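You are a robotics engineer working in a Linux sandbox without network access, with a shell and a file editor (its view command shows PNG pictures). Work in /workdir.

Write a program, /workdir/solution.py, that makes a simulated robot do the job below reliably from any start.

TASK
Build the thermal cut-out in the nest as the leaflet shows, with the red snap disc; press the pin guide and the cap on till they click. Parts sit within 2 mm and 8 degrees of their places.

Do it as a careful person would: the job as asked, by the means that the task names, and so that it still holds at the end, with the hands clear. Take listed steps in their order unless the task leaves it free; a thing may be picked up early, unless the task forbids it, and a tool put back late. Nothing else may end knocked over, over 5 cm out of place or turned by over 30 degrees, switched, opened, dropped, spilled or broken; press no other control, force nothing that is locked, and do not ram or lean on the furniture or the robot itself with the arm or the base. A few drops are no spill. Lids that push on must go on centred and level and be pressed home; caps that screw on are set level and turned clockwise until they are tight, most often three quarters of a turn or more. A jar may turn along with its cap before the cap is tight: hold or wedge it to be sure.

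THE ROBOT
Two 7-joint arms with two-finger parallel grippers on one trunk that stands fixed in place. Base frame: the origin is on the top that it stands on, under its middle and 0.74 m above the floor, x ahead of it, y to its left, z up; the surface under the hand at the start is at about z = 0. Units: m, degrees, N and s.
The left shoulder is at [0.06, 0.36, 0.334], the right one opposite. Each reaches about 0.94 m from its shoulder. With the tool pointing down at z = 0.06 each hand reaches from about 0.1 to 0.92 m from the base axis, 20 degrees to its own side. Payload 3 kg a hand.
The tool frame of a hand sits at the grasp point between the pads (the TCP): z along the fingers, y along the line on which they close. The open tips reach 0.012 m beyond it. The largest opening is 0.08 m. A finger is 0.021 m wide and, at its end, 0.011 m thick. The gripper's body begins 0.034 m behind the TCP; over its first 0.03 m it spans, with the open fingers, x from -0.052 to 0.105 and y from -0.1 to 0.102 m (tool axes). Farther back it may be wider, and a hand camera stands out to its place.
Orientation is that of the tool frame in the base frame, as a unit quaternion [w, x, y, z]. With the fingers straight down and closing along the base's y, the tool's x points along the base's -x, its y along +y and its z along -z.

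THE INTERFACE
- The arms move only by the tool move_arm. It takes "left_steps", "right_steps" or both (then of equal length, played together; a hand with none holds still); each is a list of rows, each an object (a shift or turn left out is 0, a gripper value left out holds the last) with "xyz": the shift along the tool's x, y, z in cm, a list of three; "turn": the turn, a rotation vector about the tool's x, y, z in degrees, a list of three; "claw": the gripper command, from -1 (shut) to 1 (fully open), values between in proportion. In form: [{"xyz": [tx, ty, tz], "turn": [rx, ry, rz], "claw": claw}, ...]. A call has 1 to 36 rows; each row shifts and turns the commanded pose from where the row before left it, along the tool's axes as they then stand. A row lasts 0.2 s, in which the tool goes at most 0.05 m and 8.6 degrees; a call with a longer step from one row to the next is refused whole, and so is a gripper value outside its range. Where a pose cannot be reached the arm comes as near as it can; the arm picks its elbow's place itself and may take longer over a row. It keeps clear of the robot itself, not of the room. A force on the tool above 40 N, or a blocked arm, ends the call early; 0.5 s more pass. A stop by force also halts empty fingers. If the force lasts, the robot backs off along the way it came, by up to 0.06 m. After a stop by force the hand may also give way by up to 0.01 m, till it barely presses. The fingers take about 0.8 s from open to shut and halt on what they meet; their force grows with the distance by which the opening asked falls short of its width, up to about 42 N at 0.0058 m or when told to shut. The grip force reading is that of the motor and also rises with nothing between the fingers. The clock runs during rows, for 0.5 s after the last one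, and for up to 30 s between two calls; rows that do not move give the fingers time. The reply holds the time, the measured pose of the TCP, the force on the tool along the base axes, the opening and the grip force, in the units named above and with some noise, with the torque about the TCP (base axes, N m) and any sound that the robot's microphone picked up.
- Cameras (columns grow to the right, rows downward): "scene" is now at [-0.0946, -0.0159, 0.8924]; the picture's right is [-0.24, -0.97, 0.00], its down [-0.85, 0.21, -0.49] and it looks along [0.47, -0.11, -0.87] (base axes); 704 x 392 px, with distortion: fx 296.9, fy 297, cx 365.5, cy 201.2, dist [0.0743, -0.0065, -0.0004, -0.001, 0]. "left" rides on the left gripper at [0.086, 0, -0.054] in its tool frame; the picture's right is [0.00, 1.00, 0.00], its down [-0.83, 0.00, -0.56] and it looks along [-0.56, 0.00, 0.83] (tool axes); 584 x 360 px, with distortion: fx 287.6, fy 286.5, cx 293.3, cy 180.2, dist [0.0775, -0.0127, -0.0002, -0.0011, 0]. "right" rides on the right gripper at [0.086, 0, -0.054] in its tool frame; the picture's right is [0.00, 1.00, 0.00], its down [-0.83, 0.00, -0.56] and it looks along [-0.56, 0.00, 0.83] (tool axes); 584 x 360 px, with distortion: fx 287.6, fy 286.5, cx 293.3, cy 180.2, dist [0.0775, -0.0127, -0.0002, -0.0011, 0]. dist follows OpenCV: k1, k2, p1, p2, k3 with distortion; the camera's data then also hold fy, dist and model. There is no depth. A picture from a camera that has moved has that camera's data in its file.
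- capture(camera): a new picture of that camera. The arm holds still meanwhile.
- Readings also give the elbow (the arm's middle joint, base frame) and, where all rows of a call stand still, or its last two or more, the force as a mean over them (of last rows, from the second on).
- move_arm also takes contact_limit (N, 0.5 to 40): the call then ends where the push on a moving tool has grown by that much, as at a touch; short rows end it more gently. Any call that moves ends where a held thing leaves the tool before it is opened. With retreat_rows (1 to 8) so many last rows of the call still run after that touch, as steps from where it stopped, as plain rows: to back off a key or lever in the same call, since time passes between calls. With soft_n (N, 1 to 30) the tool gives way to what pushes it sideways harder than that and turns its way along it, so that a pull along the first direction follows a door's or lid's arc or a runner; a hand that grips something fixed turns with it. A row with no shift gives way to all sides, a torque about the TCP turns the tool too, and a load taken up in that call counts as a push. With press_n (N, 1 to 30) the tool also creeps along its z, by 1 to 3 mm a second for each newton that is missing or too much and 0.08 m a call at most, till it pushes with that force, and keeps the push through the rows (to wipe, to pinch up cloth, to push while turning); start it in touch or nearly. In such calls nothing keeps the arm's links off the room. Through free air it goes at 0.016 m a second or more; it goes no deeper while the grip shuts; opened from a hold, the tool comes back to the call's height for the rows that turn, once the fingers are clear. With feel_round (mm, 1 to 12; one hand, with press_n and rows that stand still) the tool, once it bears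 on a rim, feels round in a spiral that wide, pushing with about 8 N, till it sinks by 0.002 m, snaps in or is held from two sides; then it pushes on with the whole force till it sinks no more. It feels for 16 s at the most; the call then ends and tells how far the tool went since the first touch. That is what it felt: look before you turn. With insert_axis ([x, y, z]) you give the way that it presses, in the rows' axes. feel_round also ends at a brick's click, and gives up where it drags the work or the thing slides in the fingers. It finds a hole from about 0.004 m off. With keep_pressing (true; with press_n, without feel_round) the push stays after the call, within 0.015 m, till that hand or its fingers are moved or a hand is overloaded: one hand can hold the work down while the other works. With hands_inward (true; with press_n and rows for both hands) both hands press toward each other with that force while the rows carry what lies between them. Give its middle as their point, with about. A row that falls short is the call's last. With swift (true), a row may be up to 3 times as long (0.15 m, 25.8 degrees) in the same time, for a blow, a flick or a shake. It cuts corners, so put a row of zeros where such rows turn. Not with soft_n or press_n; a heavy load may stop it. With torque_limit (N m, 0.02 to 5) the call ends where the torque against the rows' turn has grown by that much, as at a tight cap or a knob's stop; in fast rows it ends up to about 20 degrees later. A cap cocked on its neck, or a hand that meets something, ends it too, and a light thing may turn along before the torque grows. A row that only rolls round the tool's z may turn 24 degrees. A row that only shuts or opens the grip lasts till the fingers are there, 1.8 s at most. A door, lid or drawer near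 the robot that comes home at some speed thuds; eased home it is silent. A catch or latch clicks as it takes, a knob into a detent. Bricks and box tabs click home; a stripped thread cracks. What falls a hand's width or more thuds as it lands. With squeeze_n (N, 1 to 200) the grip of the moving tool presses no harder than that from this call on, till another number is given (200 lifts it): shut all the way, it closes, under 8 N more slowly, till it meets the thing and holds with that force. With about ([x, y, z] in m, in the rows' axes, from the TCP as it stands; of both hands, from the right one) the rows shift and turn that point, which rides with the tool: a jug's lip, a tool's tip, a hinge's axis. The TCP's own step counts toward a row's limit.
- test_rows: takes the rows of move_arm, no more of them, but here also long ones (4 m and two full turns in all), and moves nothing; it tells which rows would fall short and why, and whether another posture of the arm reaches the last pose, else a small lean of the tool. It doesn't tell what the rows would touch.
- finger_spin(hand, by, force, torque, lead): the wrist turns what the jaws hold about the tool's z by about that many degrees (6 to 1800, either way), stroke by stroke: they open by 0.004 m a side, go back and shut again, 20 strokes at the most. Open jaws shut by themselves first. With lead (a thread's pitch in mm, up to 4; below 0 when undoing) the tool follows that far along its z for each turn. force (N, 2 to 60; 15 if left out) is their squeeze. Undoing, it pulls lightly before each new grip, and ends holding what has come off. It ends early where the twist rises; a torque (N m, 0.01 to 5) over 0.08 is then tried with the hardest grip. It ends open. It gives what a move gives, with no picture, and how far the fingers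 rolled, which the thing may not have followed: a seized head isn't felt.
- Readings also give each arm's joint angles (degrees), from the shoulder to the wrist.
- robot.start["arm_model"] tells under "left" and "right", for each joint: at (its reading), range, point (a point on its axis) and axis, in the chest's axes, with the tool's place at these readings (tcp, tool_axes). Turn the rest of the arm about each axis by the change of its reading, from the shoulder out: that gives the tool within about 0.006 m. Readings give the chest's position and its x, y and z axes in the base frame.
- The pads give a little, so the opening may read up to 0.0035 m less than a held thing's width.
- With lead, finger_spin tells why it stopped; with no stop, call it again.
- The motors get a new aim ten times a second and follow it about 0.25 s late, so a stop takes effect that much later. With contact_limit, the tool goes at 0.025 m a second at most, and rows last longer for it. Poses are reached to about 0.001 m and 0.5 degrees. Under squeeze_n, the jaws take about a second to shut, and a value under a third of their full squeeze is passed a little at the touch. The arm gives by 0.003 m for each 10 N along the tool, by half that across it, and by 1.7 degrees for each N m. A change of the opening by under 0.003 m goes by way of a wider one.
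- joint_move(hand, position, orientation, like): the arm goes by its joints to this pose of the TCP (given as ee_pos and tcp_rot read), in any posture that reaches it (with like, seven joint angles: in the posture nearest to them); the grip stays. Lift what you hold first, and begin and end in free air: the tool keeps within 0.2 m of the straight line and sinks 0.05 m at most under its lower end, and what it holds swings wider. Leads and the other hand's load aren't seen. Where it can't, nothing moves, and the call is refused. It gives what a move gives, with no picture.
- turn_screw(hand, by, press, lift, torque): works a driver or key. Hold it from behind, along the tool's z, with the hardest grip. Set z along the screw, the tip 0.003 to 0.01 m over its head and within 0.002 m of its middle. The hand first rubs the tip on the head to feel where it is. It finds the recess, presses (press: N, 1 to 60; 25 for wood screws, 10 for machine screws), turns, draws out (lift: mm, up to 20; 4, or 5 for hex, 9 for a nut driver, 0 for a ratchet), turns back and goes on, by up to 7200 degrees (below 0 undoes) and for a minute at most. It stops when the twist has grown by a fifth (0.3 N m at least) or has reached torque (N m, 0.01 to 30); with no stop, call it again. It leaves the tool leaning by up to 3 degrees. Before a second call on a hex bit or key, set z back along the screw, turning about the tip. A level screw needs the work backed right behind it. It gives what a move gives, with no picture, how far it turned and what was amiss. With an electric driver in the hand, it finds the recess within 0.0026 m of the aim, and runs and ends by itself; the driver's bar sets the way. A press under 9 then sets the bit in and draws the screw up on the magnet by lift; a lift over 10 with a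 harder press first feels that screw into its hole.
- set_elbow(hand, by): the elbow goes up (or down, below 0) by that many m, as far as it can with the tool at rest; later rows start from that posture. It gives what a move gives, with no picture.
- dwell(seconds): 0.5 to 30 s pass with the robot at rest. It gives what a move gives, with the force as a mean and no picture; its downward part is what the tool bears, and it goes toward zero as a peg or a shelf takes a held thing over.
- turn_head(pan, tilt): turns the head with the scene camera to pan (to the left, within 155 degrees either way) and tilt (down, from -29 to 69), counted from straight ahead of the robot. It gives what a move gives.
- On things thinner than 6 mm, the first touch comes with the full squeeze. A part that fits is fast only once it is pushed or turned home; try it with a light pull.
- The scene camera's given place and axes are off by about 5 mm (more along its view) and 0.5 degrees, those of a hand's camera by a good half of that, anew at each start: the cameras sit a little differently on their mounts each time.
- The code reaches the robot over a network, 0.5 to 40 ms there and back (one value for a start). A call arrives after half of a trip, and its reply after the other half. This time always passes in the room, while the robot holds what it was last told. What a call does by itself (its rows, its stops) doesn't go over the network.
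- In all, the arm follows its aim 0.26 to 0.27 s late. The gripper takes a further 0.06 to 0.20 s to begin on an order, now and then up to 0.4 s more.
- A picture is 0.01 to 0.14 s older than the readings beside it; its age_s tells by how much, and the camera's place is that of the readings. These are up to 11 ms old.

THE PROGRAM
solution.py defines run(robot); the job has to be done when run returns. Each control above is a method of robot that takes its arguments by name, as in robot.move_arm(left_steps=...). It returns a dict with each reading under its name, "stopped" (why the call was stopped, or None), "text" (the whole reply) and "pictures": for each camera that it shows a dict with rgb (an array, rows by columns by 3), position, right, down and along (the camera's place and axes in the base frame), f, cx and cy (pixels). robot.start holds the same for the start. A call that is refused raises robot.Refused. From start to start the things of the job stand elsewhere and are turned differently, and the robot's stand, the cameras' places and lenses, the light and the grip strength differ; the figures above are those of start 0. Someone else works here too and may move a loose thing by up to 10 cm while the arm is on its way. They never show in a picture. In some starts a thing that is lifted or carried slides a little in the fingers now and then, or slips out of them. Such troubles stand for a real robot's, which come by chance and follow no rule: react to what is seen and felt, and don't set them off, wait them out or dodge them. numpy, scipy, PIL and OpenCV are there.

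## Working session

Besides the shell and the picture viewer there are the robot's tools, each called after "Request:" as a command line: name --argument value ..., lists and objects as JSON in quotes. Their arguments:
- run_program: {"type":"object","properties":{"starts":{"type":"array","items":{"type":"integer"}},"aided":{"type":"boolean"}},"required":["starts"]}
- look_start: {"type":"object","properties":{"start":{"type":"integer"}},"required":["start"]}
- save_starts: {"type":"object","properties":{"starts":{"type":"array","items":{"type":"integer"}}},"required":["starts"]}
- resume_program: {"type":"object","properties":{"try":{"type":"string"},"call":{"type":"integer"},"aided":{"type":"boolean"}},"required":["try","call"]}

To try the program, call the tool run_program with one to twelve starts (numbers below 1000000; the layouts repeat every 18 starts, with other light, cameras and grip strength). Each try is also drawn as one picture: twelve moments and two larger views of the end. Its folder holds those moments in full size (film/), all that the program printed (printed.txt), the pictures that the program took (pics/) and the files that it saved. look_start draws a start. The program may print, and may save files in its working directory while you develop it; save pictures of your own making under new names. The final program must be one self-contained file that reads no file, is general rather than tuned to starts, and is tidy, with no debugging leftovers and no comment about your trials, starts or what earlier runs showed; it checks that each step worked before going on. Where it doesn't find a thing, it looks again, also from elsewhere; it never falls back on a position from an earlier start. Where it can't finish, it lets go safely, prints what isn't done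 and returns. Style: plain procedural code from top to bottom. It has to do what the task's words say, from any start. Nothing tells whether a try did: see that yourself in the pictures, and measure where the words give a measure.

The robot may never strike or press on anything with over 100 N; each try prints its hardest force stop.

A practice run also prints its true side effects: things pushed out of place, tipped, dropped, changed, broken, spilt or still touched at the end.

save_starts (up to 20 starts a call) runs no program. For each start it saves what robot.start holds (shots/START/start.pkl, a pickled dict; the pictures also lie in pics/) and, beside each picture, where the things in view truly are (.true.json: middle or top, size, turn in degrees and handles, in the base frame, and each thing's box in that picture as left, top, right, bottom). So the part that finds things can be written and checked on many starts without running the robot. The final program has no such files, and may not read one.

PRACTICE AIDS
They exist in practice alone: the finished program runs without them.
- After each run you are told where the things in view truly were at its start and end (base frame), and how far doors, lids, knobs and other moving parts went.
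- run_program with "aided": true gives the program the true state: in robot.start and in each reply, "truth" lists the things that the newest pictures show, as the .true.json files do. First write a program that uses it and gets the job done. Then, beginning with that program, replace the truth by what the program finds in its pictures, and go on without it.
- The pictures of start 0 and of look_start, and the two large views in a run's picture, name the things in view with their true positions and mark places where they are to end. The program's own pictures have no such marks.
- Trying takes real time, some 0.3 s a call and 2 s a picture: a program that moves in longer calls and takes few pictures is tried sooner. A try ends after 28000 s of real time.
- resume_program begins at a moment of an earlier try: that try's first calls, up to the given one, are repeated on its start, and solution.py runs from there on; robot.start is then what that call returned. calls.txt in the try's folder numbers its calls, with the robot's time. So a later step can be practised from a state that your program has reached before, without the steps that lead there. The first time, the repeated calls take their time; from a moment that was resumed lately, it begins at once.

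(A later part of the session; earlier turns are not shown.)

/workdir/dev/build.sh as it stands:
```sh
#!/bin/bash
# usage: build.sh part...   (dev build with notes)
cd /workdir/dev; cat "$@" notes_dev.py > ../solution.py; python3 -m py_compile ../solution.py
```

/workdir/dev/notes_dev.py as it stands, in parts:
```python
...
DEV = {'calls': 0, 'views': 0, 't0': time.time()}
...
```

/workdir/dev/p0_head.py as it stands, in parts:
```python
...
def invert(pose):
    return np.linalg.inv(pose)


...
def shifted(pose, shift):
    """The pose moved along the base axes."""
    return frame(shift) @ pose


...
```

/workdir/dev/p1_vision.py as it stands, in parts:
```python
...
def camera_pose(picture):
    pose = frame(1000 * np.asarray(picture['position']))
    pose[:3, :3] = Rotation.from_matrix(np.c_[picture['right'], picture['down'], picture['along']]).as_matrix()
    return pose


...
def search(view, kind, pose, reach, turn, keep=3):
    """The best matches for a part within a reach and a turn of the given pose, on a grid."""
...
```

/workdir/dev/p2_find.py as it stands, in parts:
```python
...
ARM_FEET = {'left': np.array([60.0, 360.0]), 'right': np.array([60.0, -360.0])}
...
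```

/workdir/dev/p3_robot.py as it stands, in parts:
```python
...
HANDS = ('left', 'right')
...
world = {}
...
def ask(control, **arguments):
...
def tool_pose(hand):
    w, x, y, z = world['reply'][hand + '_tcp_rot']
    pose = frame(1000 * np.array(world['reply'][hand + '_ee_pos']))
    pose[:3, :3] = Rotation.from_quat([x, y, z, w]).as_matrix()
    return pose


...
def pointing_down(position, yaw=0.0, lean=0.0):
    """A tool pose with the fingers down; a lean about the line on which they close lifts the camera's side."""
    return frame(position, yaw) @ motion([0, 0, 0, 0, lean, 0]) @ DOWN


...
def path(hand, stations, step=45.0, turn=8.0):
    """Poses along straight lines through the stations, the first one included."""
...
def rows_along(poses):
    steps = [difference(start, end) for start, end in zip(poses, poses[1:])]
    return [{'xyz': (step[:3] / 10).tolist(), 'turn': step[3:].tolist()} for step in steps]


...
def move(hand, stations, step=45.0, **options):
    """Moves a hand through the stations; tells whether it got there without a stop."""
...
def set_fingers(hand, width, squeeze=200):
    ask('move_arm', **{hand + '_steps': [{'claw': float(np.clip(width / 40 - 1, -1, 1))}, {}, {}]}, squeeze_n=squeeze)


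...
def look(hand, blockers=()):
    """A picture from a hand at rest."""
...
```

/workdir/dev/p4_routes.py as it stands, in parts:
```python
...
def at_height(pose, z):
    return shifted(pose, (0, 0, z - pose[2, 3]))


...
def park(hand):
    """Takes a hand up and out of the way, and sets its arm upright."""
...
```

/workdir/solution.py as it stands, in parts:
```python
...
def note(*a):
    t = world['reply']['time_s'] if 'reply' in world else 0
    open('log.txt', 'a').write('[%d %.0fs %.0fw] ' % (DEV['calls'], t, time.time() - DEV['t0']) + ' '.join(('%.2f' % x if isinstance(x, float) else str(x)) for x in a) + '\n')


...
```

View /workdir/runs/014_start8/film.png

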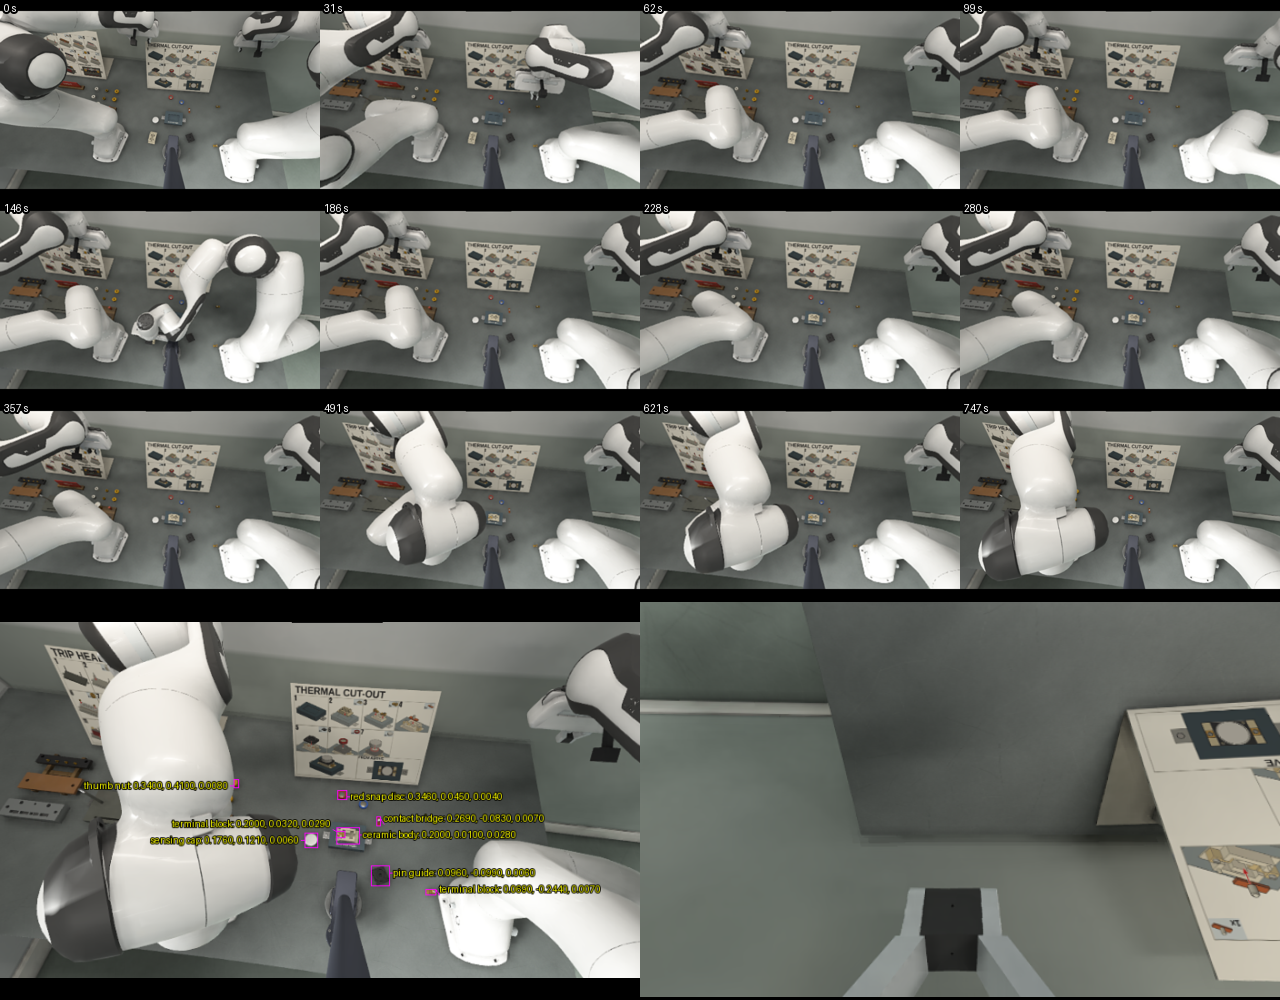

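```bash
cd /workdir; cp solution.py dev/sol_014.py; cat > dev/e8.py <<'E'

import re
def limit(hand, centre, az, yaw, lean, r0=200, r1=80, z=15):
    d = np.array([np.cos(np.radians(az)), np.sin(np.radians(az))])
    rs = np.arange(r0, r1 - 1, -6.0)
    st = [pointing_down((*(centre + r * d), z), yaw, lean) for r in rs]
    pre = path(hand, [world['aim'][hand], pointing_down((300, 0, 250), yaw, lean), at_height(st[0], 200), st[0]], 600, 120)
    rows = rows_along(pre + st[1:])
    text = ask('test_rows', **{hand + '_steps': rows})['text']
    m = re.search(r'fall short: row (\d+)', text)
    k = int(m[1]) - (len(pre) - 1) if m else 99
    why = re.search(r'\(row \d+: ([^;]*)', text)
    note('limit', hand, centre, az, yaw, lean, 'reached', (rs[k - 1] if 0 < k < 99 else 'all' if k == 99 else 'none%d' % k), why and why[1])


def run(robot):
    world.update(robot=robot, reply=robot.start, table={}, loose=[], built=[], mistaken=[], holding=None,
                 leaflet=None, clutter=np.zeros((0, 2)))
    world['aim'] = {hand: tool_pose(hand) for hand in HANDS}
    for hand in HANDS:
        move(hand, [at_height(world['aim'][hand], max(330, world['aim'][hand][2, 3]))])
    for hand in HANDS:
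        park(hand)
        set_fingers(hand, 22)
    foot = ARM_FEET['right']
    for posture in (0, 1):
        if posture:
            ask('joint_move', hand='right', position=[0.46, -0.62, 0.4], orientation=[0, 0, 1, 0], like=[-90, 0, 57, 125, 0, 55, -33])
            world['aim']['right'] = tool_pose('right')
        note('posture', world['reply']['right_joint angles'])
        for yaw, lean in [(90, 0), (90, -15), (90, -25), (-90, 0), (-90, 20), (-90, 35), (-90, 45), (0, 0), (180, 0), (60, -15), (120, -15), (-60, 35), (-120, 35)]:
            limit('left', foot, 86, yaw, lean)
        if not posture:
            for yaw, lean in [(28, 0), (28, -15), (-152, 0), (-152, 20), (-152, 35), (118, 0), (-62, 0), (73, 0), (-17, 0)]:
                limit('left', foot, 28, yaw, lean, 230, 100)
            for az in (-75, -40, 0):
                for yaw in (0, 90, 180, 270):
                    limit('left', np.zeros(2), az, az + yaw, 0, 190, 70)
            ask('capture', camera='scene')
    park('right')
    ask('joint_move', hand='right', position=[0.36, -0.42, 0.36], orientation=[0, 0, 1, 0], like=[-8, -45, 0, 157, 0, 68, -8])
    world['aim']['right'] = tool_pose('right')
    for az in (28, 86):
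        for yaw, lean in [(0, 0), (0, -15), (180, 0), (180, 20), (180, 35), (180, 45), (90, 0), (-90, 0)]:
            limit('right', foot, az, az + yaw, lean, 280, 100)
    for az in (-75, -40):
        for yaw in (0, 90, 180, 270):
            limit('right', np.zeros(2), az, az + yaw, 0, 190, 70)
E
dev/build.sh p0_head.py p1_vision.py p2_find.py p3_robot.py p4_routes.py e8.py
```

```text
(no output)
```

Request:
run_program --starts '[8]' --aided true

```text
start 8: the program ran to its end; ended at 20 s after 84 calls; force stops 0; side effects: none; picture: runs/015_start8/film.png
truly, at the start (base frame, m): ceramic body middle [0.067, 0.121, 0.012], turned -4.0 degrees; terminal block middle [0.069, -0.244, 0.007], turned -82.0 degrees; terminal block middle [0.318, -0.263, 0.007], turned 98.0 degrees; contact bridge middle [0.269, -0.083, 0.007], turned -173.0 degrees; red snap disc middle [0.346, 0.045, 0.004], turned 153.0 degrees; pin guide middle [0.096, -0.099, 0.006], turned 28.0 degrees; sensing cap middle [0.176, 0.121, 0.006], turned 13.0 degrees; leaflet middle [0.502, 0.009, 0.133], turned -88.0 degrees; thumb nut middle [0.34, 0.41, 0.008], turned 90.0 degrees; thumb nut middle [0.28, 0.41, 0.008], turned 90.0 degrees; brass spacer middle [0.34, 0.48, 0.006], turned -90.0 degrees; blue snap disc middle [0.32, -0.03, 0.004], turned 90.0 degrees
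truly, at the end (base frame, m): ceramic body middle [0.067, 0.121, 0.012], turned -4.0 degrees; terminal block middle [0.069, -0.244, 0.007], turned -82.0 degrees; terminal block middle [0.318, -0.263, 0.007], turned 98.0 degrees; contact bridge middle [0.269, -0.083, 0.007], turned -173.0 degrees; red snap disc middle [0.346, 0.045, 0.004], turned 153.0 degrees; pin guide middle [0.096, -0.099, 0.006], turned 28.0 degrees; sensing cap middle [0.176, 0.121, 0.006], turned 13.0 degrees; thumb nut middle [0.34, 0.41, 0.008], turned 90.0 degrees; thumb nut middle [0.28, 0.41, 0.008], turned 90.0 degrees; brass spacer middle [0.34, 0.48, 0.006], turned -90.0 degrees; brass spacer middle [0.28, 0.48, 0.006], turned -90.0 degrees; ceramic stand-off middle [0.34, 0.545, 0.01], turned -90.0 degrees; ceramic stand-off middle [0.28, 0.545, 0.01], turned -90.0 degrees; leaflet middle [0.524, 0.72, 0.133], turned -90.0 degrees; finger guard middle [0.34, 0.72, 0.036], turned -90.0 degrees
```

```bash
cd /workdir; cut -c1-170 runs/015_start8/log.txt | sed 's/ limit//; s/the arm would meet//'; ls runs/015_start8/pics
```

```text
[8 9s 8w] posture [-4.1, -46.8, -6.1, 155.6, -4.7, 71.0, -6.8]
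[9 9s 10w] left [  60. -360.] 86 90 0 reached none-1  the other arm
[10 9s 12w] left [  60. -360.] 86 90 -15 reached none-1  the other arm
[11 9s 14w] left [  60. -360.] 86 90 -25 reached none-1  the other arm
[12 9s 15w] left [  60. -360.] 86 -90 0 reached none-1  the robot's body
[13 9s 17w] left [  60. -360.] 86 -90 20 reached none-1  the other arm
[14 9s 19w] left [  60. -360.] 86 -90 35 reached none-1  the other arm
[15 9s 21w] left [  60. -360.] 86 -90 45 reached none-1  the other arm
[16 9s 23w] left [  60. -360.] 86 0 0 reached none-1  the other arm
[17 9s 24w] left [  60. -360.] 86 180 0 reached none-1  the other arm
[18 9s 27w] left [  60. -360.] 86 60 -15 reached none-1  the other arm
[19 9s 29w] left [  60. -360.] 86 120 -15 reached none-1  the other arm
[20 9s 30w] left [  60. -360.] 86 -60 35 reached none-1  the other arm
[21 9s 32w] left [  60. -360.] 86 -120 35 reached none-1  the other arm
[22 9s 33w] left [  60. -360.] 28 28 0 reached 212.00  the robot's body
[23 9s 35w] left [  60. -360.] 28 28 -15 reached none-1  the other arm
[24 9s 36w] left [  60. -360.] 28 -152 0 reached 158.00  the robot's body
[25 9s 37w] left [  60. -360.] 28 -152 20 reached 200.00  the robot's body
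[26 9s 39w] left [  60. -360.] 28 -152 35 reached none-1  the other arm
[27 9s 41w] left [  60. -360.] 28 118 0 reached 212.00  the robot's body
[28 9s 42w] left [  60. -360.] 28 -62 0 reached 218.00  the robot's body
[29 9s 44w] left [  60. -360.] 28 73 0 reached 194.00  the robot's body
[30 9s 45w] left [  60. -360.] 28 -17 0 reached 194.00  the robot's body
[31 9s 47w] left [0. 0.] -75 -75 0 reached none-1  the other arm
[32 9s 48w] left [0. 0.] -75 15 0 reached none-1  the other arm
[33 9s 51w] left [0. 0.] -75 105 0 reached none-1  the other arm
[34 9s 52w] left [0. 0.] -75 195 0 reached none-1  the other arm
[35 9s 53w] left [0. 0.] -40 -40 0 reached 142.00  the robot's body
[36 9s 55w] left [0. 0.] -40 50 0 reached 160.00  the robot's body
[37 9s 57w] left [0. 0.] -40 140 0 reached 88.00  the robot's body
[38 9s 58w] left [0. 0.] -40 230 0 reached 154.00  the robot's body
[39 9s 59w] left [0. 0.] 0 0 0 reached 142.00  the robot's body
[40 9s 60w] left [0. 0.] 0 90 0 reached 154.00  the robot's body
[41 9s 62w] left [0. 0.] 0 180 0 reached 88.00  the robot's body
[42 9s 63w] left [0. 0.] 0 270 0 reached 154.00  the robot's body
[44 14s 67w] posture [-83.8, -21.4, 45.0, 124.0, 15.6, 72.2, -45.6]
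[45 14s 69w] left [  60. -360.] 86 90 0 reached none0  the robot's body
[46 14s 71w] left [  60. -360.] 86 90 -15 reached none-1  the other arm
[47 14s 73w] left [  60. -360.] 86 90 -25 reached none-1  the other arm
[48 14s 74w] left [  60. -360.] 86 -90 0 reached 158.00  the robot's body
[49 14s 76w] left [  60. -360.] 86 -90 20 reached none-1  the other arm
[50 14s 78w] left [  60. -360.] 86 -90 35 reached none-1  the other arm
[51 14s 79w] left [  60. -360.] 86 -90 45 reached none-1  the other arm
[52 14s 80w] left [  60. -360.] 86 0 0 reached none0  the robot's body
[53 14s 82w] left [  60. -360.] 86 180 0 reached none0  the robot's body
[54 14s 85w] left [  60. -360.] 86 60 -15 reached none-1  the other arm
[55 14s 87w] left [  60. -360.] 86 120 -15 reached none-1  the other arm
[56 14s 88w] left [  60. -360.] 86 -60 35 reached none-1  the other arm
[57 14s 90w] left [  60. -360.] 86 -120 35 reached none-1  the other arm
[61 18s 94w] right [  60. -360.] 28 28 0 reached 214.00  the robot's body
[62 18s 95w] right [  60. -360.] 28 28 -15 reached none-1 joint 2, 4 at its end (1 is at the shoulder)
[63 18s 96w] right [  60. -360.] 28 208 0 reached none0  the robot's body
[64 18s 98w] right [  60. -360.] 28 208 20 reached none-1  the robot's body
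[65 18s 100w] right [  60. -360.] 28 208 35 reached none-1  the robot's body
[66 18s 100w] right [  60. -360.] 28 208 45 reached none-1 joint 4, 5 at its end (1 is at the shoulder)
[67 18s 102w] right [  60. -360.] 28 118 0 reached 214.00  the robot's body
[68 18s 103w] right [  60. -360.] 28 -62 0 reached 214.00  the robot's body
[69 18s 105w] right [  60. -360.] 86 86 0 reached none0 joint 4 at its end (1 is at the shoulder)
[70 18s 106w] right [  60. -360.] 86 86 -15 reached none-1 joint 4 at its end (1 is at the shoulder)
[71 18s 108w] right [  60. -360.] 86 266 0 reached none0  the robot's body
[72 18s 110w] right [  60. -360.] 86 266 20 reached none-1  the robot's body
[73 18s 112w] right [  60. -360.] 86 266 35 reached none-1  the robot's body
[74 18s 113w] right [  60. -360.] 86 266 45 reached none-1  the robot's body
[75 18s 115w] right [  60. -360.] 86 176 0 reached none0  the robot's body
[76 18s 117w] right [  60. -360.] 86 -4 0 reached none0  the robot's body
[77 18s 119w] right [0. 0.] -75 -75 0 reached none-1 joint 2, 4 at its end (1 is at the shoulder)
[78 18s 120w] right [0. 0.] -75 15 0 reached none-1 joint 2, 4 at its end (1 is at the shoulder)
[79 18s 121w] right [0. 0.] -75 105 0 reached none-1 joint 2, 4 at its end (1 is at the shoulder)
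[80 18s 122w] right [0. 0.] -75 195 0 reached none-1 joint 2, 4 at its end (1 is at the shoulder)
[81 18s 123w] right [0. 0.] -40 -40 0 reached none0 joint 2, 4 at its end (1 is at the shoulder)
[82 18s 124w] right [0. 0.] -40 50 0 reached none0 joint 2, 4 at its end (1 is at the shoulder)
[83 18s 125w] right [0. 0.] -40 140 0 reached none0 joint 2, 4 at its end (1 is at the shoulder)
[84 18s 126w] right [0. 0.] -40 230 0 reached none0 joint 4, 7 at its end (1 is at the shoulder)
000_left.json
000_left.png
000_right.json
000_right.png
000_scene.json
000_scene.png
045_scene.json
045_scene.png
```

```bash
cd /workdir; cat > dev/e8.py <<'E'

import re
def limit(hand, centre, az, yaw, lean, r0=200, r1=80, z=16, step=3.0):
    d = np.array([np.cos(np.radians(az)), np.sin(np.radians(az))])
    rs = np.arange(r0, r1 - 1, -step)[:26]
    st = [pointing_down((*(centre + r * d), z), yaw, lean) for r in rs]
    pre = path(hand, [world['aim'][hand], pointing_down((300, 0, 250), yaw, lean), shifted(st[0], (120, 40, 60)), st[0]], 600, 120)
    rows = rows_along(pre + st[1:])
    text = ask('test_rows', **{hand + '_steps': rows})['text']
    m = re.search(r'fall short: row (\d+)', text)
    k = int(m[1]) - (len(pre) - 1) if m else 99
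    why = re.search(r'\(row \d+: ([^;]*)', text)
    note('limit', hand, centre, az, yaw, lean, z, 'reached', (rs[k - 1] if 0 < k < 99 else 'all' if k == 99 else 'none%d' % k), why and why[1])


def run(robot):
    world.update(robot=robot, reply=robot.start, table={}, loose=[], built=[], mistaken=[], holding=None,
                 leaflet=None, clutter=np.zeros((0, 2)))
    world['aim'] = {hand: tool_pose(hand) for hand in HANDS}
    world['mount'] = {hand: invert(tool_pose(hand)) @ camera_pose(robot.start['pictures'][hand]) for hand in HANDS}
    for hand in HANDS:
        move(hand, [at_height(world['aim'][hand], max(330, world['aim'][hand][2, 3]))])
    for hand in HANDS:
        park(hand)
        set_fingers(hand, 22)
    move('right', [pointing_down((330, -130, 330), 0)])
    move('left', [pointing_down((330, 130, 330), -90, 55)])
    look('left')
    move('right', [pointing_down((330, -130, 330), 90)])
    look('left')
    move('right', [pointing_down((330, -130, 330), 135)])
    look('left')
    for hand in HANDS:
        park(hand)
    foot = ARM_FEET['right']
    for posture in (0, 1):
        if posture:
            ask('joint_move', hand='right', position=[0.46, -0.62, 0.4], orientation=[0, 0, 1, 0], like=[-90, 0, 57, 125, 0, 55, -33])
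            world['aim']['right'] = tool_pose('right')
        note('posture', world['reply']['right_joint angles'])
        for yaw, lean in [(-90, 0), (-90, -8), (-90, -15), (-90, -20), (-90, -25), (-80, -20), (-100, -20), (90, 35), (90, 45), (90, 55)]:
            limit('left', foot, 86, yaw, lean, 175, 100)
        if not posture:
            for yaw, lean in [(-152, 0), (-152, -10), (-152, -20), (-142, -20), (-132, -20), (-122, -20), (28, 35), (28, 45)]:
                limit('left', foot, 28, yaw, lean, 185, 100)
            limit('left', foot, 55, -125, -20, 185, 100)
            limit('left', foot, 10, -170, -20, 185, 100)
            for z in (30, 50, 80):
                limit('left', foot, 86, -90, -20, 175, 100, z)
E
dev/build.sh p0_head.py p1_vision.py p2_find.py p3_robot.py p4_routes.py e8.py; grep -n -B1 "it does" runs/014_start8/replies.txt | grep test_rows | awk '{print $1}' | cut -d- -f2 | tr '\n' ' ' | cut -c1-300
```

```text
140 141 142 143 144 145 146 147 148 149 150 151 406 407 408 409 410 411 412 413 414 415 416 417 634 635 636 637 638 639 640 641 642 643 644 645 1168 1169 1170 1171 1172 1173 1174 1175 1176 1177 1178 1179 1240 1241 1242 1243 1244 1245 1246 1247 1248 1249 1250 1251 1468 1469 1470 1471 1472 1473 1474 1
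```

Request:
run_program --starts '[8]' --aided true

```text
start 8: the program ran to its end; ended at 37 s after 56 calls; force stops 0; side effects: none; picture: runs/016_start8/film.png
truly, at the start (base frame, m): ceramic body middle [0.067, 0.121, 0.012], turned -4.0 degrees; terminal block middle [0.069, -0.244, 0.007], turned -82.0 degrees; terminal block middle [0.318, -0.263, 0.007], turned 98.0 degrees; contact bridge middle [0.269, -0.083, 0.007], turned -173.0 degrees; red snap disc middle [0.346, 0.045, 0.004], turned 153.0 degrees; pin guide middle [0.096, -0.099, 0.006], turned 28.0 degrees; sensing cap middle [0.176, 0.121, 0.006], turned 13.0 degrees; leaflet middle [0.502, 0.009, 0.133], turned -88.0 degrees; thumb nut middle [0.34, 0.41, 0.008], turned 90.0 degrees; thumb nut middle [0.28, 0.41, 0.008], turned 90.0 degrees; brass spacer middle [0.34, 0.48, 0.006], turned -90.0 degrees; blue snap disc middle [0.32, -0.03, 0.004], turned 90.0 degrees
truly, at the end (base frame, m): ceramic body middle [0.067, 0.121, 0.012], turned -4.0 degrees; terminal block middle [0.069, -0.244, 0.007], turned -82.0 degrees; terminal block middle [0.318, -0.263, 0.007], turned 98.0 degrees; contact bridge middle [0.269, -0.083, 0.007], turned -173.0 degrees; red snap disc middle [0.346, 0.045, 0.004], turned 153.0 degrees; pin guide middle [0.096, -0.099, 0.006], turned 28.0 degrees; sensing cap middle [0.176, 0.121, 0.006], turned 13.0 degrees; dial thermometer middle [0.208, 0.47, 0.041], turned -90.0 degrees; thumb nut middle [0.34, 0.41, 0.008], turned 90.0 degrees; thumb nut middle [0.28, 0.41, 0.008], turned 90.0 degrees; brass spacer middle [0.34, 0.48, 0.006], turned -90.0 degrees; cartridge heater middle [0.208, 0.408, 0.03], turned -90.0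 degrees; brass spacer middle [0.28, 0.48, 0.006], turned -90.0 degrees; ceramic stand-off middle [0.34, 0.545, 0.01], turned -90.0 degrees; cartridge heater middle [0.208, 0.532, 0.03], turned -90.0 degrees; ceramic stand-off middle [0.28, 0.545, 0.01], turned -90.0 degrees
```

```bash
cd /workdir; cut -c1-170 runs/016_start8/log.txt | sed 's/ limit//; s/the arm would meet//'; ls runs/016_start8/pics/*.png; python3 - <<'E'
import cv2,glob,numpy as np
fs=sorted(glob.glob('/workdir/runs/016_start8/pics/0[0-9][0-9]_left.png'))[1:]
ims=[cv2.imread(f) for f in fs]
cv2.imwrite('/workdir/m1.png',np.hstack(ims))
E
```

```text
[22 32s 25w] posture [-9.0, -46.5, -1.9, 155.2, -1.4, 71.4, -9.6]
[23 32s 26w] left [  60. -360.] 86 -90 0 16 reached 166.00  the other arm
[24 32s 27w] left [  60. -360.] 86 -90 -8 16 reached none0  the robot's body
[25 32s 28w] left [  60. -360.] 86 -90 -15 16 reached none0  the robot's body
[26 32s 29w] left [  60. -360.] 86 -90 -20 16 reached 166.00  the robot's body
[27 32s 30w] left [  60. -360.] 86 -90 -25 16 reached none0  the robot's body
[28 32s 31w] left [  60. -360.] 86 -80 -20 16 reached none0  the robot's body
[29 32s 32w] left [  60. -360.] 86 -100 -20 16 reached 136.00  the robot's body
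[30 32s 33w] left [  60. -360.] 86 90 35 16 reached none0 joint 1, 2 at its end (1 is at the shoulder)
[31 32s 33w] left [  60. -360.] 86 90 45 16 reached none-1 joint 1, 7 at its end (1 is at the shoulder)
[32 32s 34w] left [  60. -360.] 86 90 55 16 reached none-2 joint 4, 7 at its end (1 is at the shoulder)
[33 32s 35w] left [  60. -360.] 28 -152 0 16 reached 161.00  the other arm
[34 32s 36w] left [  60. -360.] 28 -152 -10 16 reached 149.00  the robot's body
[35 32s 37w] left [  60. -360.] 28 -152 -20 16 reached 140.00  the robot's body
[36 32s 38w] left [  60. -360.] 28 -142 -20 16 reached 140.00  the robot's body
[37 32s 40w] left [  60. -360.] 28 -132 -20 16 reached 143.00  the other arm
[38 32s 40w] left [  60. -360.] 28 -122 -20 16 reached 152.00  the other arm
[39 32s 41w] left [  60. -360.] 28 28 35 16 reached 155.00  the robot's body
[40 32s 43w] left [  60. -360.] 28 28 45 16 reached 137.00  the robot's body
[41 32s 44w] left [  60. -360.] 55 -125 -20 16 reached 137.00  the robot's body
[42 32s 45w] left [  60. -360.] 10 -170 -20 16 reached 137.00  the other arm
[43 32s 47w] left [  60. -360.] 86 -90 -20 30 reached none0  the robot's body
[44 32s 47w] left [  60. -360.] 86 -90 -20 50 reached none0  the robot's body
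[45 32s 48w] left [  60. -360.] 86 -90 -20 80 reached none0  the robot's body
[46 36s 51w] posture [-83.8, -21.5, 44.9, 124.2, 15.9, 71.9, -45.9]
[47 36s 52w] left [  60. -360.] 86 -90 0 16 reached 157.00  the robot's body
[48 36s 53w] left [  60. -360.] 86 -90 -8 16 reached none0  the robot's body
[49 36s 54w] left [  60. -360.] 86 -90 -15 16 reached none0  the robot's body
[50 36s 55w] left [  60. -360.] 86 -90 -20 16 reached 166.00  the robot's body
[51 36s 56w] left [  60. -360.] 86 -90 -25 16 reached 130.00  the other arm
[52 36s 57w] left [  60. -360.] 86 -80 -20 16 reached none0  the robot's body
[53 36s 57w] left [  60. -360.] 86 -100 -20 16 reached 136.00  the robot's body
[54 36s 58w] left [  60. -360.] 86 90 35 16 reached none0 joint 1, 2 at its end (1 is at the shoulder)
[55 36s 60w] left [  60. -360.] 86 90 45 16 reached none-1 joint 1, 7 at its end (1 is at the shoulder)
[56 36s 61w] left [  60. -360.] 86 90 55 16 reached none-2 joint 4, 7 at its end (1 is at the shoulder)
runs/016_start8/pics/000_left.png
runs/016_start8/pics/000_right.png
runs/016_start8/pics/000_scene.png
runs/016_start8/pics/015_left.png
runs/016_start8/pics/019_left.png
runs/016_start8/pics/022_left.png
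```

View /workdir/m1.png

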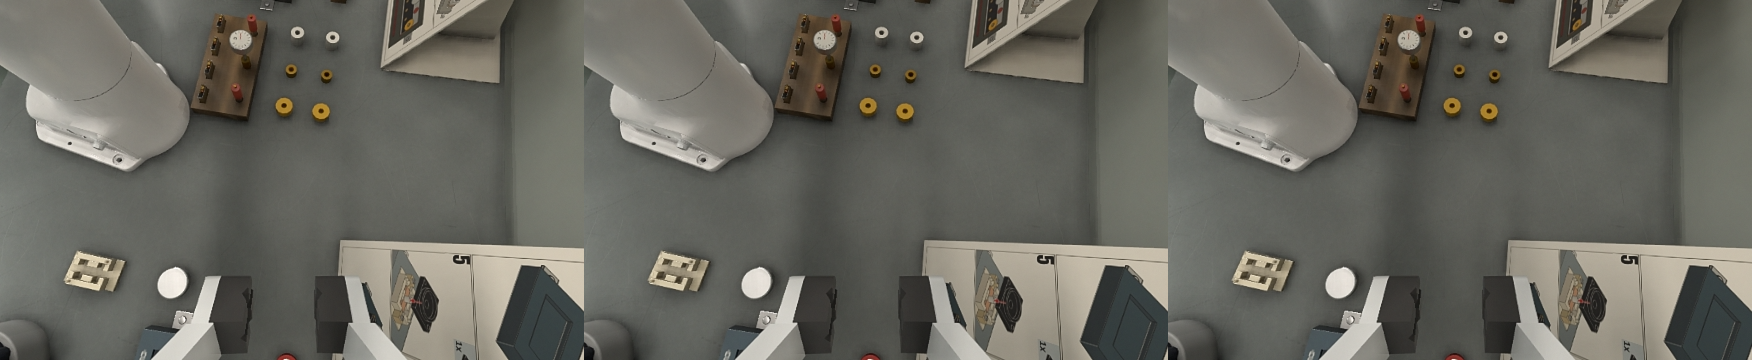

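```bash
cd /workdir; grep -v "test " runs/014_start1/log.txt | cut -c1-190 | sed -n '1,12p;22,60p'; 
```

```text
[24 21s 65w] survey [('nest', [246.0, 8.0, -90.0], 0.61)]
[43 56s 98w] calibrated left 4 [ 83.2    1.68 -53.18 -26.83 -27.04  87.07] [249.84  10.12   0.   -89.92   0.  ] 0.63
[62 80s 124w] calibrated right 4 [ 87.18   1.12 -51.8  -27.1  -26.81  86.68] [250.11  10.     0.   -89.83   0.  ] 0.53
[62 80s 124w] no plan body 0
[84 101s 201w] survey [('disc', [262.0, 148.0, -0.0], 0.71), ('bridge', [36.0, -133.0, -9.0], 0.65), ('spare disc', [371.0, -31.0, -0.0], 0.64), ('cap', [268.0, -108.0, -0.0], 0.62), ('body'
[90 123s 227w] plan body left grip yaw -147.25 place yaw -89.83 cost 1.20
[97 134s 242w]    seen body [163.45  58.17   0.    32.57   0.  ] moved 1.28 score 0.64 0.64
[102 140s 249w] hover body [163.32  57.67   0.    32.55   0.  ] [-0.38 -0.35  0.    0.    0.   -0.02] 0.62
[104 142s 250w]    settled 1 [0.39 0.16 0.6  0.   0.   0.08]
[106 144s 254w]    settled 1 [-0.14  0.06 -0.4   0.    0.    0.08]
[109 147s 259w] gripped body opening 39.30 in hand [-0.47 -0.29  0.5   0.    0.   -0.04] 0.50
[114 152s 270w] held body opening 39.30 [-0.67  0.06  0.    0.    0.    0.06] 0.29
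[143 179s 312w]    truth body [-0.88 -0.01 -4.6 ] tilt 1 yaw -0.17
[146 184s 321w] set down body [ 0.08 -0.06 -4.5  -0.15 -0.07  0.15]
[161 189s 332w] joint move left [129.0, 5.8, -42.4, 173.8, 68.7, 4.2, -21.7]
[162 194s 337w]    now [-11.3, -46.5, 0.0, 155.2, -0.1, 71.3, -11.1]
[164 194s 339w] plan body right grip yaw 140.16 place yaw 90.17 cost 0.59
[169 201s 349w]    seen body [159.7  130.26   0.   140.11   0.  ] moved 0.40 score 0.62 0.62
[174 205s 355w] hover body [159.65 130.3    0.   140.16   0.  ] [0.06 0.01 0.   0.   0.   0.05] 0.59
[176 207s 357w]    settled 1 [ 0.36  0.35 -0.2  -0.11  0.04  0.07]
[178 210s 359w]    settled 1 [ 0.36  0.35 -0.8   0.18 -0.19  0.07]
[181 212s 364w] gripped body opening 39.30 in hand [-0.05  0.02  0.9  -0.28 -0.22  0.02] 0.45
[186 217s 373w] held body opening 39.30 [-0.16  0.18  0.   -0.    0.   -0.38] 0.47
[186 217s 373w]    truth body [ 0.09  0.04 -0.4 ] tilt 1 yaw -0.34
[186 217s 373w] carrier [ 0.24 -0.14  0.    0.    0.   -0.06] 0.59
[192 223s 380w]    settled 5 [ 0.35 -0.26 -0.1   0.12  0.15  0.01]
[193 224s 383w] lowered [0. 0.] [-0.43 -0.32 -4.3  -0.12 -0.15 -0.01] [-0.9, 0.4, -1.6]
[194 226s 385w] lowered [0. 0.] [-0.65 -0.34  0.1  -0.12 -0.15 -0.01] [0.1, -0.1, 0.1]
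[199 231s 391w] placed body [250.32   9.98  16.    90.31   0.  ] [ 0.22 -0.35  0.    0.    0.    0.2 ] 0.57
[201 236s 395w] joint move right [115.3, 64.3, -139.3, 152.5, 36.4, 85.8, -47.2]
[202 241s 401w]    now [-10.6, -46.4, -0.7, 155.0, -0.3, 71.5, -11.0]
[300 241s 532w] plan aside terminal right [353.71 -90.08  13.6   28.37   0.  ] to [ 180.   -130.      0.     78.37    0.  ] cost 1.82 False
[305 259s 538w]    seen spare disc [369.89 -29.96   0.    -0.     0.  ] moved 1.73 score 0.75 0.75
[305 259s 538w]    seen terminal [353.38 -90.99   0.    28.41   0.  ] moved 0.97 score 0.65 0.65
[310 263s 544w] hover terminal [353.87 -90.36   0.    28.27   0.  ] [ 0.73  0.31  0.    0.    0.   -0.14] 0.59
[312 265s 546w]    settled 1 [0.17 0.58 0.4  0.22 0.06 0.08]
[316 270s 550w]    settled 3 [-0.44  0.03  0.2  -0.33 -0.08 -0.03]
[319 272s 554w] gripped terminal opening 11.40 in hand [ 0.53  0.15 -0.1   0.33 -0.09  0.82] 0.49
[326 280s 567w] set down terminal [-0.84  0.89  0.1   0.18  0.14  0.06]
[333 288s 576w] plan terminal left grip yaw -101.63 place yaw -89.69 cost 0.98
[338 294s 583w]    seen terminal [ 179.32 -129.45    0.     78.54    0.  ] moved 0.87 score 0.63 0.63
[338 294s 583w]    seen cap [ 267.64 -105.93    0.     -0.      0.  ] moved 1.80 score 0.74 0.74
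[343 298s 588w] hover terminal [ 179.66 -129.76    0.     78.86    0.  ] [-0.23 -0.39  0.    0.    0.    0.32] 0.69
[345 300s 590w]    settled 1 [-0.38  0.11  0.5  -0.07  0.09 -0.05]
[348 304s 593w]    settled 2 [ 0.22 -0.42  0.3  -0.1  -0.23 -0.14]
[351 306s 597w] gripped terminal opening 11.00 in hand [-0.76 -0.15 -0.14 -0.11  0.23 -1.91] 0.61
[356 311s 604w] held terminal opening 11.00 [ 0.15  0.89 -0.    0.   -0.   -6.15] 0.38
[356 311s 604w]    truth terminal [ 0.84  0.   -0.48] tilt 2 yaw 1.80
[356 311s 604w] carrier [ 0.24 -0.18  0.    0.    0.    0.09] 0.69
[361 315s 610w]    settled 4 [ 0.19  0.07  0.6   0.39 -0.31  0.14]
[362 317s 612w] lowered [0. 0.] [ -0.9   -0.41 -12.9   -0.39   0.31  -0.14] [-0.1, 0.0, -1.0]
```

```bash
cd /workdir; grep -v "test " runs/014_start1/log.txt | cut -c1-190 | tail -32; grep -n "^[0-9]* move_arm" runs/014_start1/replies.txt | tail -8
```

```text
[378 331s 630w]    settled 3 [-0.29 -0.09 -0.3   0.03  0.15 -0.02]
[379 333s 632w] lowered [0.6 0. ] [ -0.29   0.9  -12.9   -0.03  -0.15   0.02] [0.4, 0.7, 1.3]
[387 340s 641w]    settled 5 [ 0.14  1.08  0.39 -0.11 -0.19 -0.02]
[388 341s 642w] lowered [0.6 0. ] [  0.44   0.09 -13.     0.11   0.19  -0.06] [0.3, 0.3, 0.0]
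[396 348s 651w]    settled 5 [-0.13  0.08 -0.6  -0.11 -0.19 -0.02]
[397 350s 652w] lowered [-0.4 -0.2] [  0.03   0.13 -12.9    0.11   0.19  -0.06] [0.1, 1.1, 0.3]
[401 353s 656w]    settled 2 [-0.24 -0.32 -0.   -0.11 -0.19 -0.02]
[402 354s 657w] lowered [ 0.2 -0.6] [  0.35  -0.02 -12.8    0.11   0.19  -0.06] [-0.3, -0.2, 0.7]
[404 356s 659w]    settled 0 [ 0.07  0.24  0.5  -0.11 -0.19  0.06]
[405 357s 660w] lowered [-0.6  0. ] [ -0.55  -0.05 -12.9    0.11   0.19  -0.06] [0.1, -1.1, -0.6]
[413 364s 669w]    settled 5 [-0.97  0.28  0.59 -0.11 -0.19 -0.02]
[414 366s 671w] lowered [ 0.2 -0.8] [  1.08  -0.82 -12.79   0.11   0.19   0.02] [-0.3, -0.5, -0.3]
[422 373s 680w]    settled 5 [ 0.95  0.29  0.7   0.12  0.07 -0.34]
[423 374s 681w] lowered [ 0.  -0.8] [ -0.35  -0.73 -12.5   -0.12  -0.07   0.34] [-0.1, -0.6, 0.0]
[427 377s 686w]    settled 2 [ 0.08  0.31 -0.51  0.12  0.07  0.14]
[428 379s 687w] lowered [1.  0.2] [  0.52   0.21 -12.8   -0.12  -0.07  -0.14] [0.3, -0.2, 0.8]
[436 386s 697w]    settled 5 [-0.99 -0.69 -0.2  -0.44 -0.05 -0.27]
[437 387s 699w] lowered [1.2 0.2] [  2.09  -0.16 -12.69   0.44   0.05   0.34] [-0.2, 0.2, 0.0]
[489 397s 740w] set down terminal [-0.47 -1.02 -1.   -0.34 -0.05 -0.07]
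[495 404s 747w] plan terminal right grip yaw 18.11 place yaw 90.31 cost 1.06
[500 408s 753w]    seen terminal [ 360.52 -110.73    0.   -161.25    0.  ] moved 0.89 score 0.63 0.63
[500 408s 754w]    seen spare disc [369.97 -29.82   0.    -0.     0.  ] moved 0.16 score 0.73 0.73
[505 413s 758w] hover terminal [ 361.06 -110.34    0.   -161.25    0.  ] [-0.64 -0.2   0.    0.    0.    0.01] 0.62
[508 415s 761w]    settled 2 [-0.56 -0.03 -0.9   0.09  0.13 -0.11]
[515 423s 767w]    settled 5 [ 0.42  0.19  0.6   0.09  0.13 -0.11]
[518 425s 771w] gripped terminal opening 11.00 in hand [-0.51  0.06 -0.53  0.1  -0.13 -1.61] 0.39
[523 431s 779w] held terminal opening 11.00 [-1.81  0.91  0.01  0.    0.   -5.5 ] 0.37
[523 431s 779w]    truth terminal [ 1.02 -0.19 -0.12] tilt 0 yaw 1.83
[653 438s 868w] UNFINISHED there is no place to put the terminal down
[666 447s 876w] joint move right [138.7, 4.3, -54.4, 173.7, 43.1, 5.1, -0.6]
[666 447s 877w]    now [138.7, 4.3, -54.4, 173.7, 43.1, 5.1, -0.6]
[666 447s 877w] end
6146:513 move_arm {'right_steps': 2}
6168:514 move_arm {'right_steps': 2}
6190:515 move_arm {'right_steps': 2}
6212:516 move_arm {'right_steps': 3, 'squeeze_n': 200}
6263:520 move_arm {'right_steps': 13}
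6285:521 move_arm {'right_steps': 3, 'contact_limit': 3}
6336:526 move_arm {'right_steps': 12}
6637:666 move_arm {'right_steps': 16}
```

```bash
cd /workdir; sed -n '6285,6365p' runs/014_start1/replies.txt | cut -c1-260; sed -n '6637,6665p' runs/014_start1/replies.txt | cut -c1-260; cat runs/014_start1/printed.txt
```

```text
521 move_arm {'right_steps': 3, 'contact_limit': 3}
time_s: 429.9
left_ee_pos: [0.355, 0.4214, 0.36]
left_tcp_rot: [0.002, -0.001, 1.0, -0.003]
left_wrist_force: [0.1, 0.4, 0.0]
left_ft_torque: [-0.03, -0.01, 0.02]
left_opening: 0.0179
left_grip_force: 0.1
left_joint angles: [16.0, -52.0, -23.3, 155.1, -18.4, 75.0, 6.1]
left_elbow: [-0.1233, 0.4472, 0.5884]
right_ee_pos: [0.2514, -0.0253, 0.0544]
right_tcp_rot: [0.003, 0.718, -0.696, -0.002]
right_wrist_force: [0.7, -1.0, 0.0]
right_ft_torque: [0.01, -0.01, 0.03]
right_opening: 0.011
right_grip_force: 23.0
right_joint angles: [-4.0, 24.5, 52.0, 152.4, -58.0, 22.4, 9.7]
right_elbow: [0.2411, -0.307, 0.6029]
right joints allow a turn about the tool's z of: [200.0, -230.0]
chest position: [-0.0001, -0.0, 0.3339]
chest axes: [[1.0, 0.0, 0.0], [0.0, 1.0, 0.0], [0.0, 0.0, 1.0]]
head pan, tilt: [-1.3, 64.1]
522 dwell {'seconds': 0.5}
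time_s: 430.9
left_ee_pos: [0.355, 0.4214, 0.36]
left_tcp_rot: [0.002, -0.001, 1.0, -0.003]
left_wrist_force: [0.2, 0.3, 0.6]
left_mean force: [0.32, -0.06, 0.02]
left_ft_torque: [-0.02, -0.01, 0.01]
left_opening: 0.0179
left_grip_force: 0.0
left_joint angles: [16.0, -52.0, -23.3, 155.1, -18.4, 75.0, 6.1]
left_elbow: [-0.1233, 0.4472, 0.5884]
right_ee_pos: [0.2516, -0.0253, 0.0545]
right_tcp_rot: [0.002, 0.718, -0.696, -0.002]
right_wrist_force: [0.0, 0.2, 0.0]
right_mean force: [0.0, -0.09, -0.25]
right_ft_torque: [0.01, -0.01, 0.02]
right_opening: 0.011
right_grip_force: 23.6
right_joint angles: [-4.0, 24.5, 52.0, 152.4, -58.0, 22.3, 9.7]
right_elbow: [0.2411, -0.307, 0.6029]
chest position: [-0.0001, -0.0, 0.3339]
chest axes: [[1.0, 0.0, 0.0], [0.0, 1.0, 0.0], [0.0, 0.0, 1.0]]
head pan, tilt: [-1.3, 64.1]
523 capture {'camera': 'right'}
taken
524 test_rows {'right_steps': 3}
right hand would fall short: row 3 (row 3: the arm would meet the robot's body; short by 0.021 m and 0.0 degrees; another posture of the arm reaches the last pose)
525 test_rows {'right_steps': 4}
every row is in reach
526 move_arm {'right_steps': 12}
time_s: 438.3
left_ee_pos: [0.355, 0.4214, 0.36]
left_tcp_rot: [0.002, -0.001, 1.0, -0.003]
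left_wrist_force: [0.4, 0.6, -0.4]
left_ft_torque: [-0.03, -0.02, -0.01]
left_opening: 0.0179
left_grip_force: 0.0
left_joint angles: [16.0, -52.0, -23.3, 155.1, -18.4, 75.0, 6.1]
left_elbow: [-0.1233, 0.4472, 0.5884]
right_ee_pos: [0.1507, -0.0997, 0.0477]
right_tcp_rot: [0.0, -0.358, 0.934, 0.0]
right_wrist_force: [0.1, -0.1, -1.0]
right_ft_torque: [0.02, 0.02, -0.02]
right_opening: 0.011
right_grip_force: 22.9
right_joint angles: [119.1, 9.5, -30.5, 169.5, 64.8, 5.3, -17.6]
right_elbow: [0.035, -0.2303, 0.6336]
right hand out of reach, approached as far as the arm can: row 12 (row 12: the arm would meet the robot's body; short by 0.021 m and 0.0 degrees)
right joints allow a turn about the tool's z of: [0.0, -210.0]
chest position: [-0.0001, -0.0, 0.3339]
chest axes: [[1.0, 0.0, 0.0], [0.0, 1.0, 0.0], [0.0, 0.0, 1.0]]
head pan, tilt: [-1.3, 64.1]
527 test_rows {'right_steps': 3}
right hand would fall short: row 1 (row 1: joint 4 at its end (1 is at the shoulder); short by 0.007 m and 0.0 degrees; another posture of the arm reaches the last pose)
528 test_rows {'right_steps': 4}
right hand would fall short: row 1 (row 1: joint 4 at its end (1 is at the shoulder); short by 0.007 m and 0.0 degrees; another posture of the arm reaches the last pose)
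529 test_rows {'right_steps': 4}
right hand would fall short: row 1 (row 1: joint 4 at its end (1 is at the shoulder); short by 0.007 m and 0.0 degrees; another posture of the arm reaches the last pose)
530 test_rows {'right_steps': 5}
666 move_arm {'right_steps': 16}
time_s: 446.7
left_ee_pos: [0.355, 0.4215, 0.36]
left_tcp_rot: [0.002, -0.001, 1.0, -0.003]
left_wrist_force: [-0.2, 0.1, 0.1]
left_ft_torque: [0.01, 0.01, -0.04]
left_opening: 0.0179
left_grip_force: 0.0
left_joint angles: [16.0, -52.0, -23.3, 155.1, -18.4, 75.0, 6.1]
left_elbow: [-0.1233, 0.4472, 0.5884]
right_ee_pos: [0.1501, -0.0996, 0.0615]
right_tcp_rot: [0.0, -0.358, 0.934, 0.0]
right_wrist_force: [0.7, -1.2, 0.5]
right_ft_torque: [0.01, 0.02, 0.0]
right_opening: 0.011
right_grip_force: 23.8
right_joint angles: [138.7, 4.3, -54.4, 173.7, 43.1, 5.1, -0.6]
right_elbow: [0.0505, -0.2597, 0.6461]
right hand out of reach, approached as far as the arm can: row 1 (row 1: joint 4 at its end (1 is at the shoulder); short by 0.006 m and 0.0 degrees)
right joints allow a turn about the tool's z of: [140.0, -210.0]
chest position: [-0.0001, -0.0, 0.3339]
chest axes: [[1.0, 0.0, 0.0], [0.0, 1.0, 0.0], [0.0, 0.0, 1.0]]
head pan, tilt: [-1.3, 64.1]
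Not done: there is no place to put the terminal down. Still to be fitted: terminal, terminal, bridge, guide, disc, cap.
The right arm could not be parked: it found no way there; nothing moved
```

```bash
cd /workdir
cat > dev/e9.py <<'E'

def run(robot):
    world.update(robot=robot, reply=robot.start, table={}, loose=[], built=[], mistaken=[], holding=None,
                 leaflet=None, clutter=np.zeros((0, 2)))
    world['aim'] = {hand: tool_pose(hand) for hand in HANDS}
    world['mount'] = {hand: invert(tool_pose(hand)) @ camera_pose(robot.start['pictures'][hand]) for hand in HANDS}
    for hand in HANDS:
        move(hand, [at_height(world['aim'][hand], max(330, world['aim'][hand][2, 3]))])
    for hand in HANDS:
        park(hand)
        set_fingers(hand, 22)
    move('right', [pointing_down((330, -110, 300), 0)])
    move('left', [pointing_down((330, 110, 360), -90, -50)])
    for yaw in (0, 90, 135, 180):
        move('right', [pointing_down((330, -110, 300), yaw)])
        look('left')
        note(DEV['calls'], tool_pose('right').tolist())
        pickle.dump(tool_pose('right'), open('other%03d.pkl' % DEV['calls'], 'wb'))
    move('left', [pointing_down((330, 130, 200), -90, -65)])
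    for yaw in (180, 90):
        move('right', [pointing_down((330, -110, 300), yaw)])
        look('left')
        pickle.dump(tool_pose('right'), open('other%03d.pkl' % DEV['calls'], 'wb'))
E
dev/build.sh p0_head.py p1_vision.py p2_find.py p3_robot.py p4_routes.py e9.py
```

```text
(no output)
```

Request:
run_program --starts '[0]' --aided true

```text
start 0: the program ran to its end; ended at 35 s after 27 calls; force stops 0; side effects: none; picture: runs/017_start0/film.png
truly, at the start (base frame, m): ceramic body middle [0.28, 0.079, 0.012], turned -107.0 degrees; terminal block middle [0.367, -0.186, 0.007], turned 148.0 degrees; terminal block middle [0.184, -0.17, 0.007], turned -118.0 degrees; contact bridge middle [0.222, -0.082, 0.007], turned -82.0 degrees; red snap disc middle [0.43, -0.005, 0.004], turned 122.0 degrees; pin guide middle [0.431, -0.342, 0.006], turned 84.0 degrees; sensing cap middle [0.448, -0.07, 0.006], turned 169.0 degrees; leaflet middle [0.622, -0.176, 0.133], turned -88.0 degrees; blue snap disc middle [0.42, -0.18, 0.004], turned 90.0 degrees; thumb nut middle [0.44, 0.26, 0.008], turned 90.0 degrees; thumb nut middle [0.38, 0.26, 0.008], turned 90.0 degrees; brass spacer middle [0.44, 0.33, 0.006], turned -90.0 degrees; cartridge heater middle [0.308, 0.258, 0.03], turned -90.0 degrees; dial thermometer middle [0.308, 0.32, 0.041], turned -90.0 degrees; brass spacer middle [0.38, 0.33, 0.006], turned -90.0 degrees; ceramic stand-off middle [0.44, 0.395, 0.01], turned -90.0 degrees
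truly, at the end (base frame, m): ceramic body middle [0.28, 0.079, 0.012], turned -107.0 degrees; terminal block middle [0.367, -0.186, 0.007], turned 148.0 degrees; terminal block middle [0.184, -0.17, 0.007], turned -118.0 degrees; contact bridge middle [0.222, -0.082, 0.007], turned -82.0 degrees; red snap disc middle [0.43, -0.005, 0.004], turned 122.0 degrees; pin guide middle [0.431, -0.342, 0.006], turned 84.0 degrees; sensing cap middle [0.448, -0.07, 0.006], turned 169.0 degrees; cartridge heater middle [0.308, 0.258, 0.03], turned -90.0 degrees; sample switch middle [0.252, 0.254, 0.022], turned -90.0 degrees; dial thermometer middle [0.308, 0.32, 0.041], turned -90.0 degrees; thumb nut middle [0.38, 0.26, 0.008], turned 90.0 degrees; thumb nut middle [0.44, 0.26, 0.008], turned 90.0 degrees; sample switch middle [0.252, 0.298, 0.022], turned -90.0 degrees; brass spacer middle [0.38, 0.33, 0.006], turned -90.0 degrees; sample switch middle [0.252, 0.342, 0.022], turned -90.0 degrees; cartridge heater middle [0.308, 0.382, 0.03], turned -90.0 degrees
```

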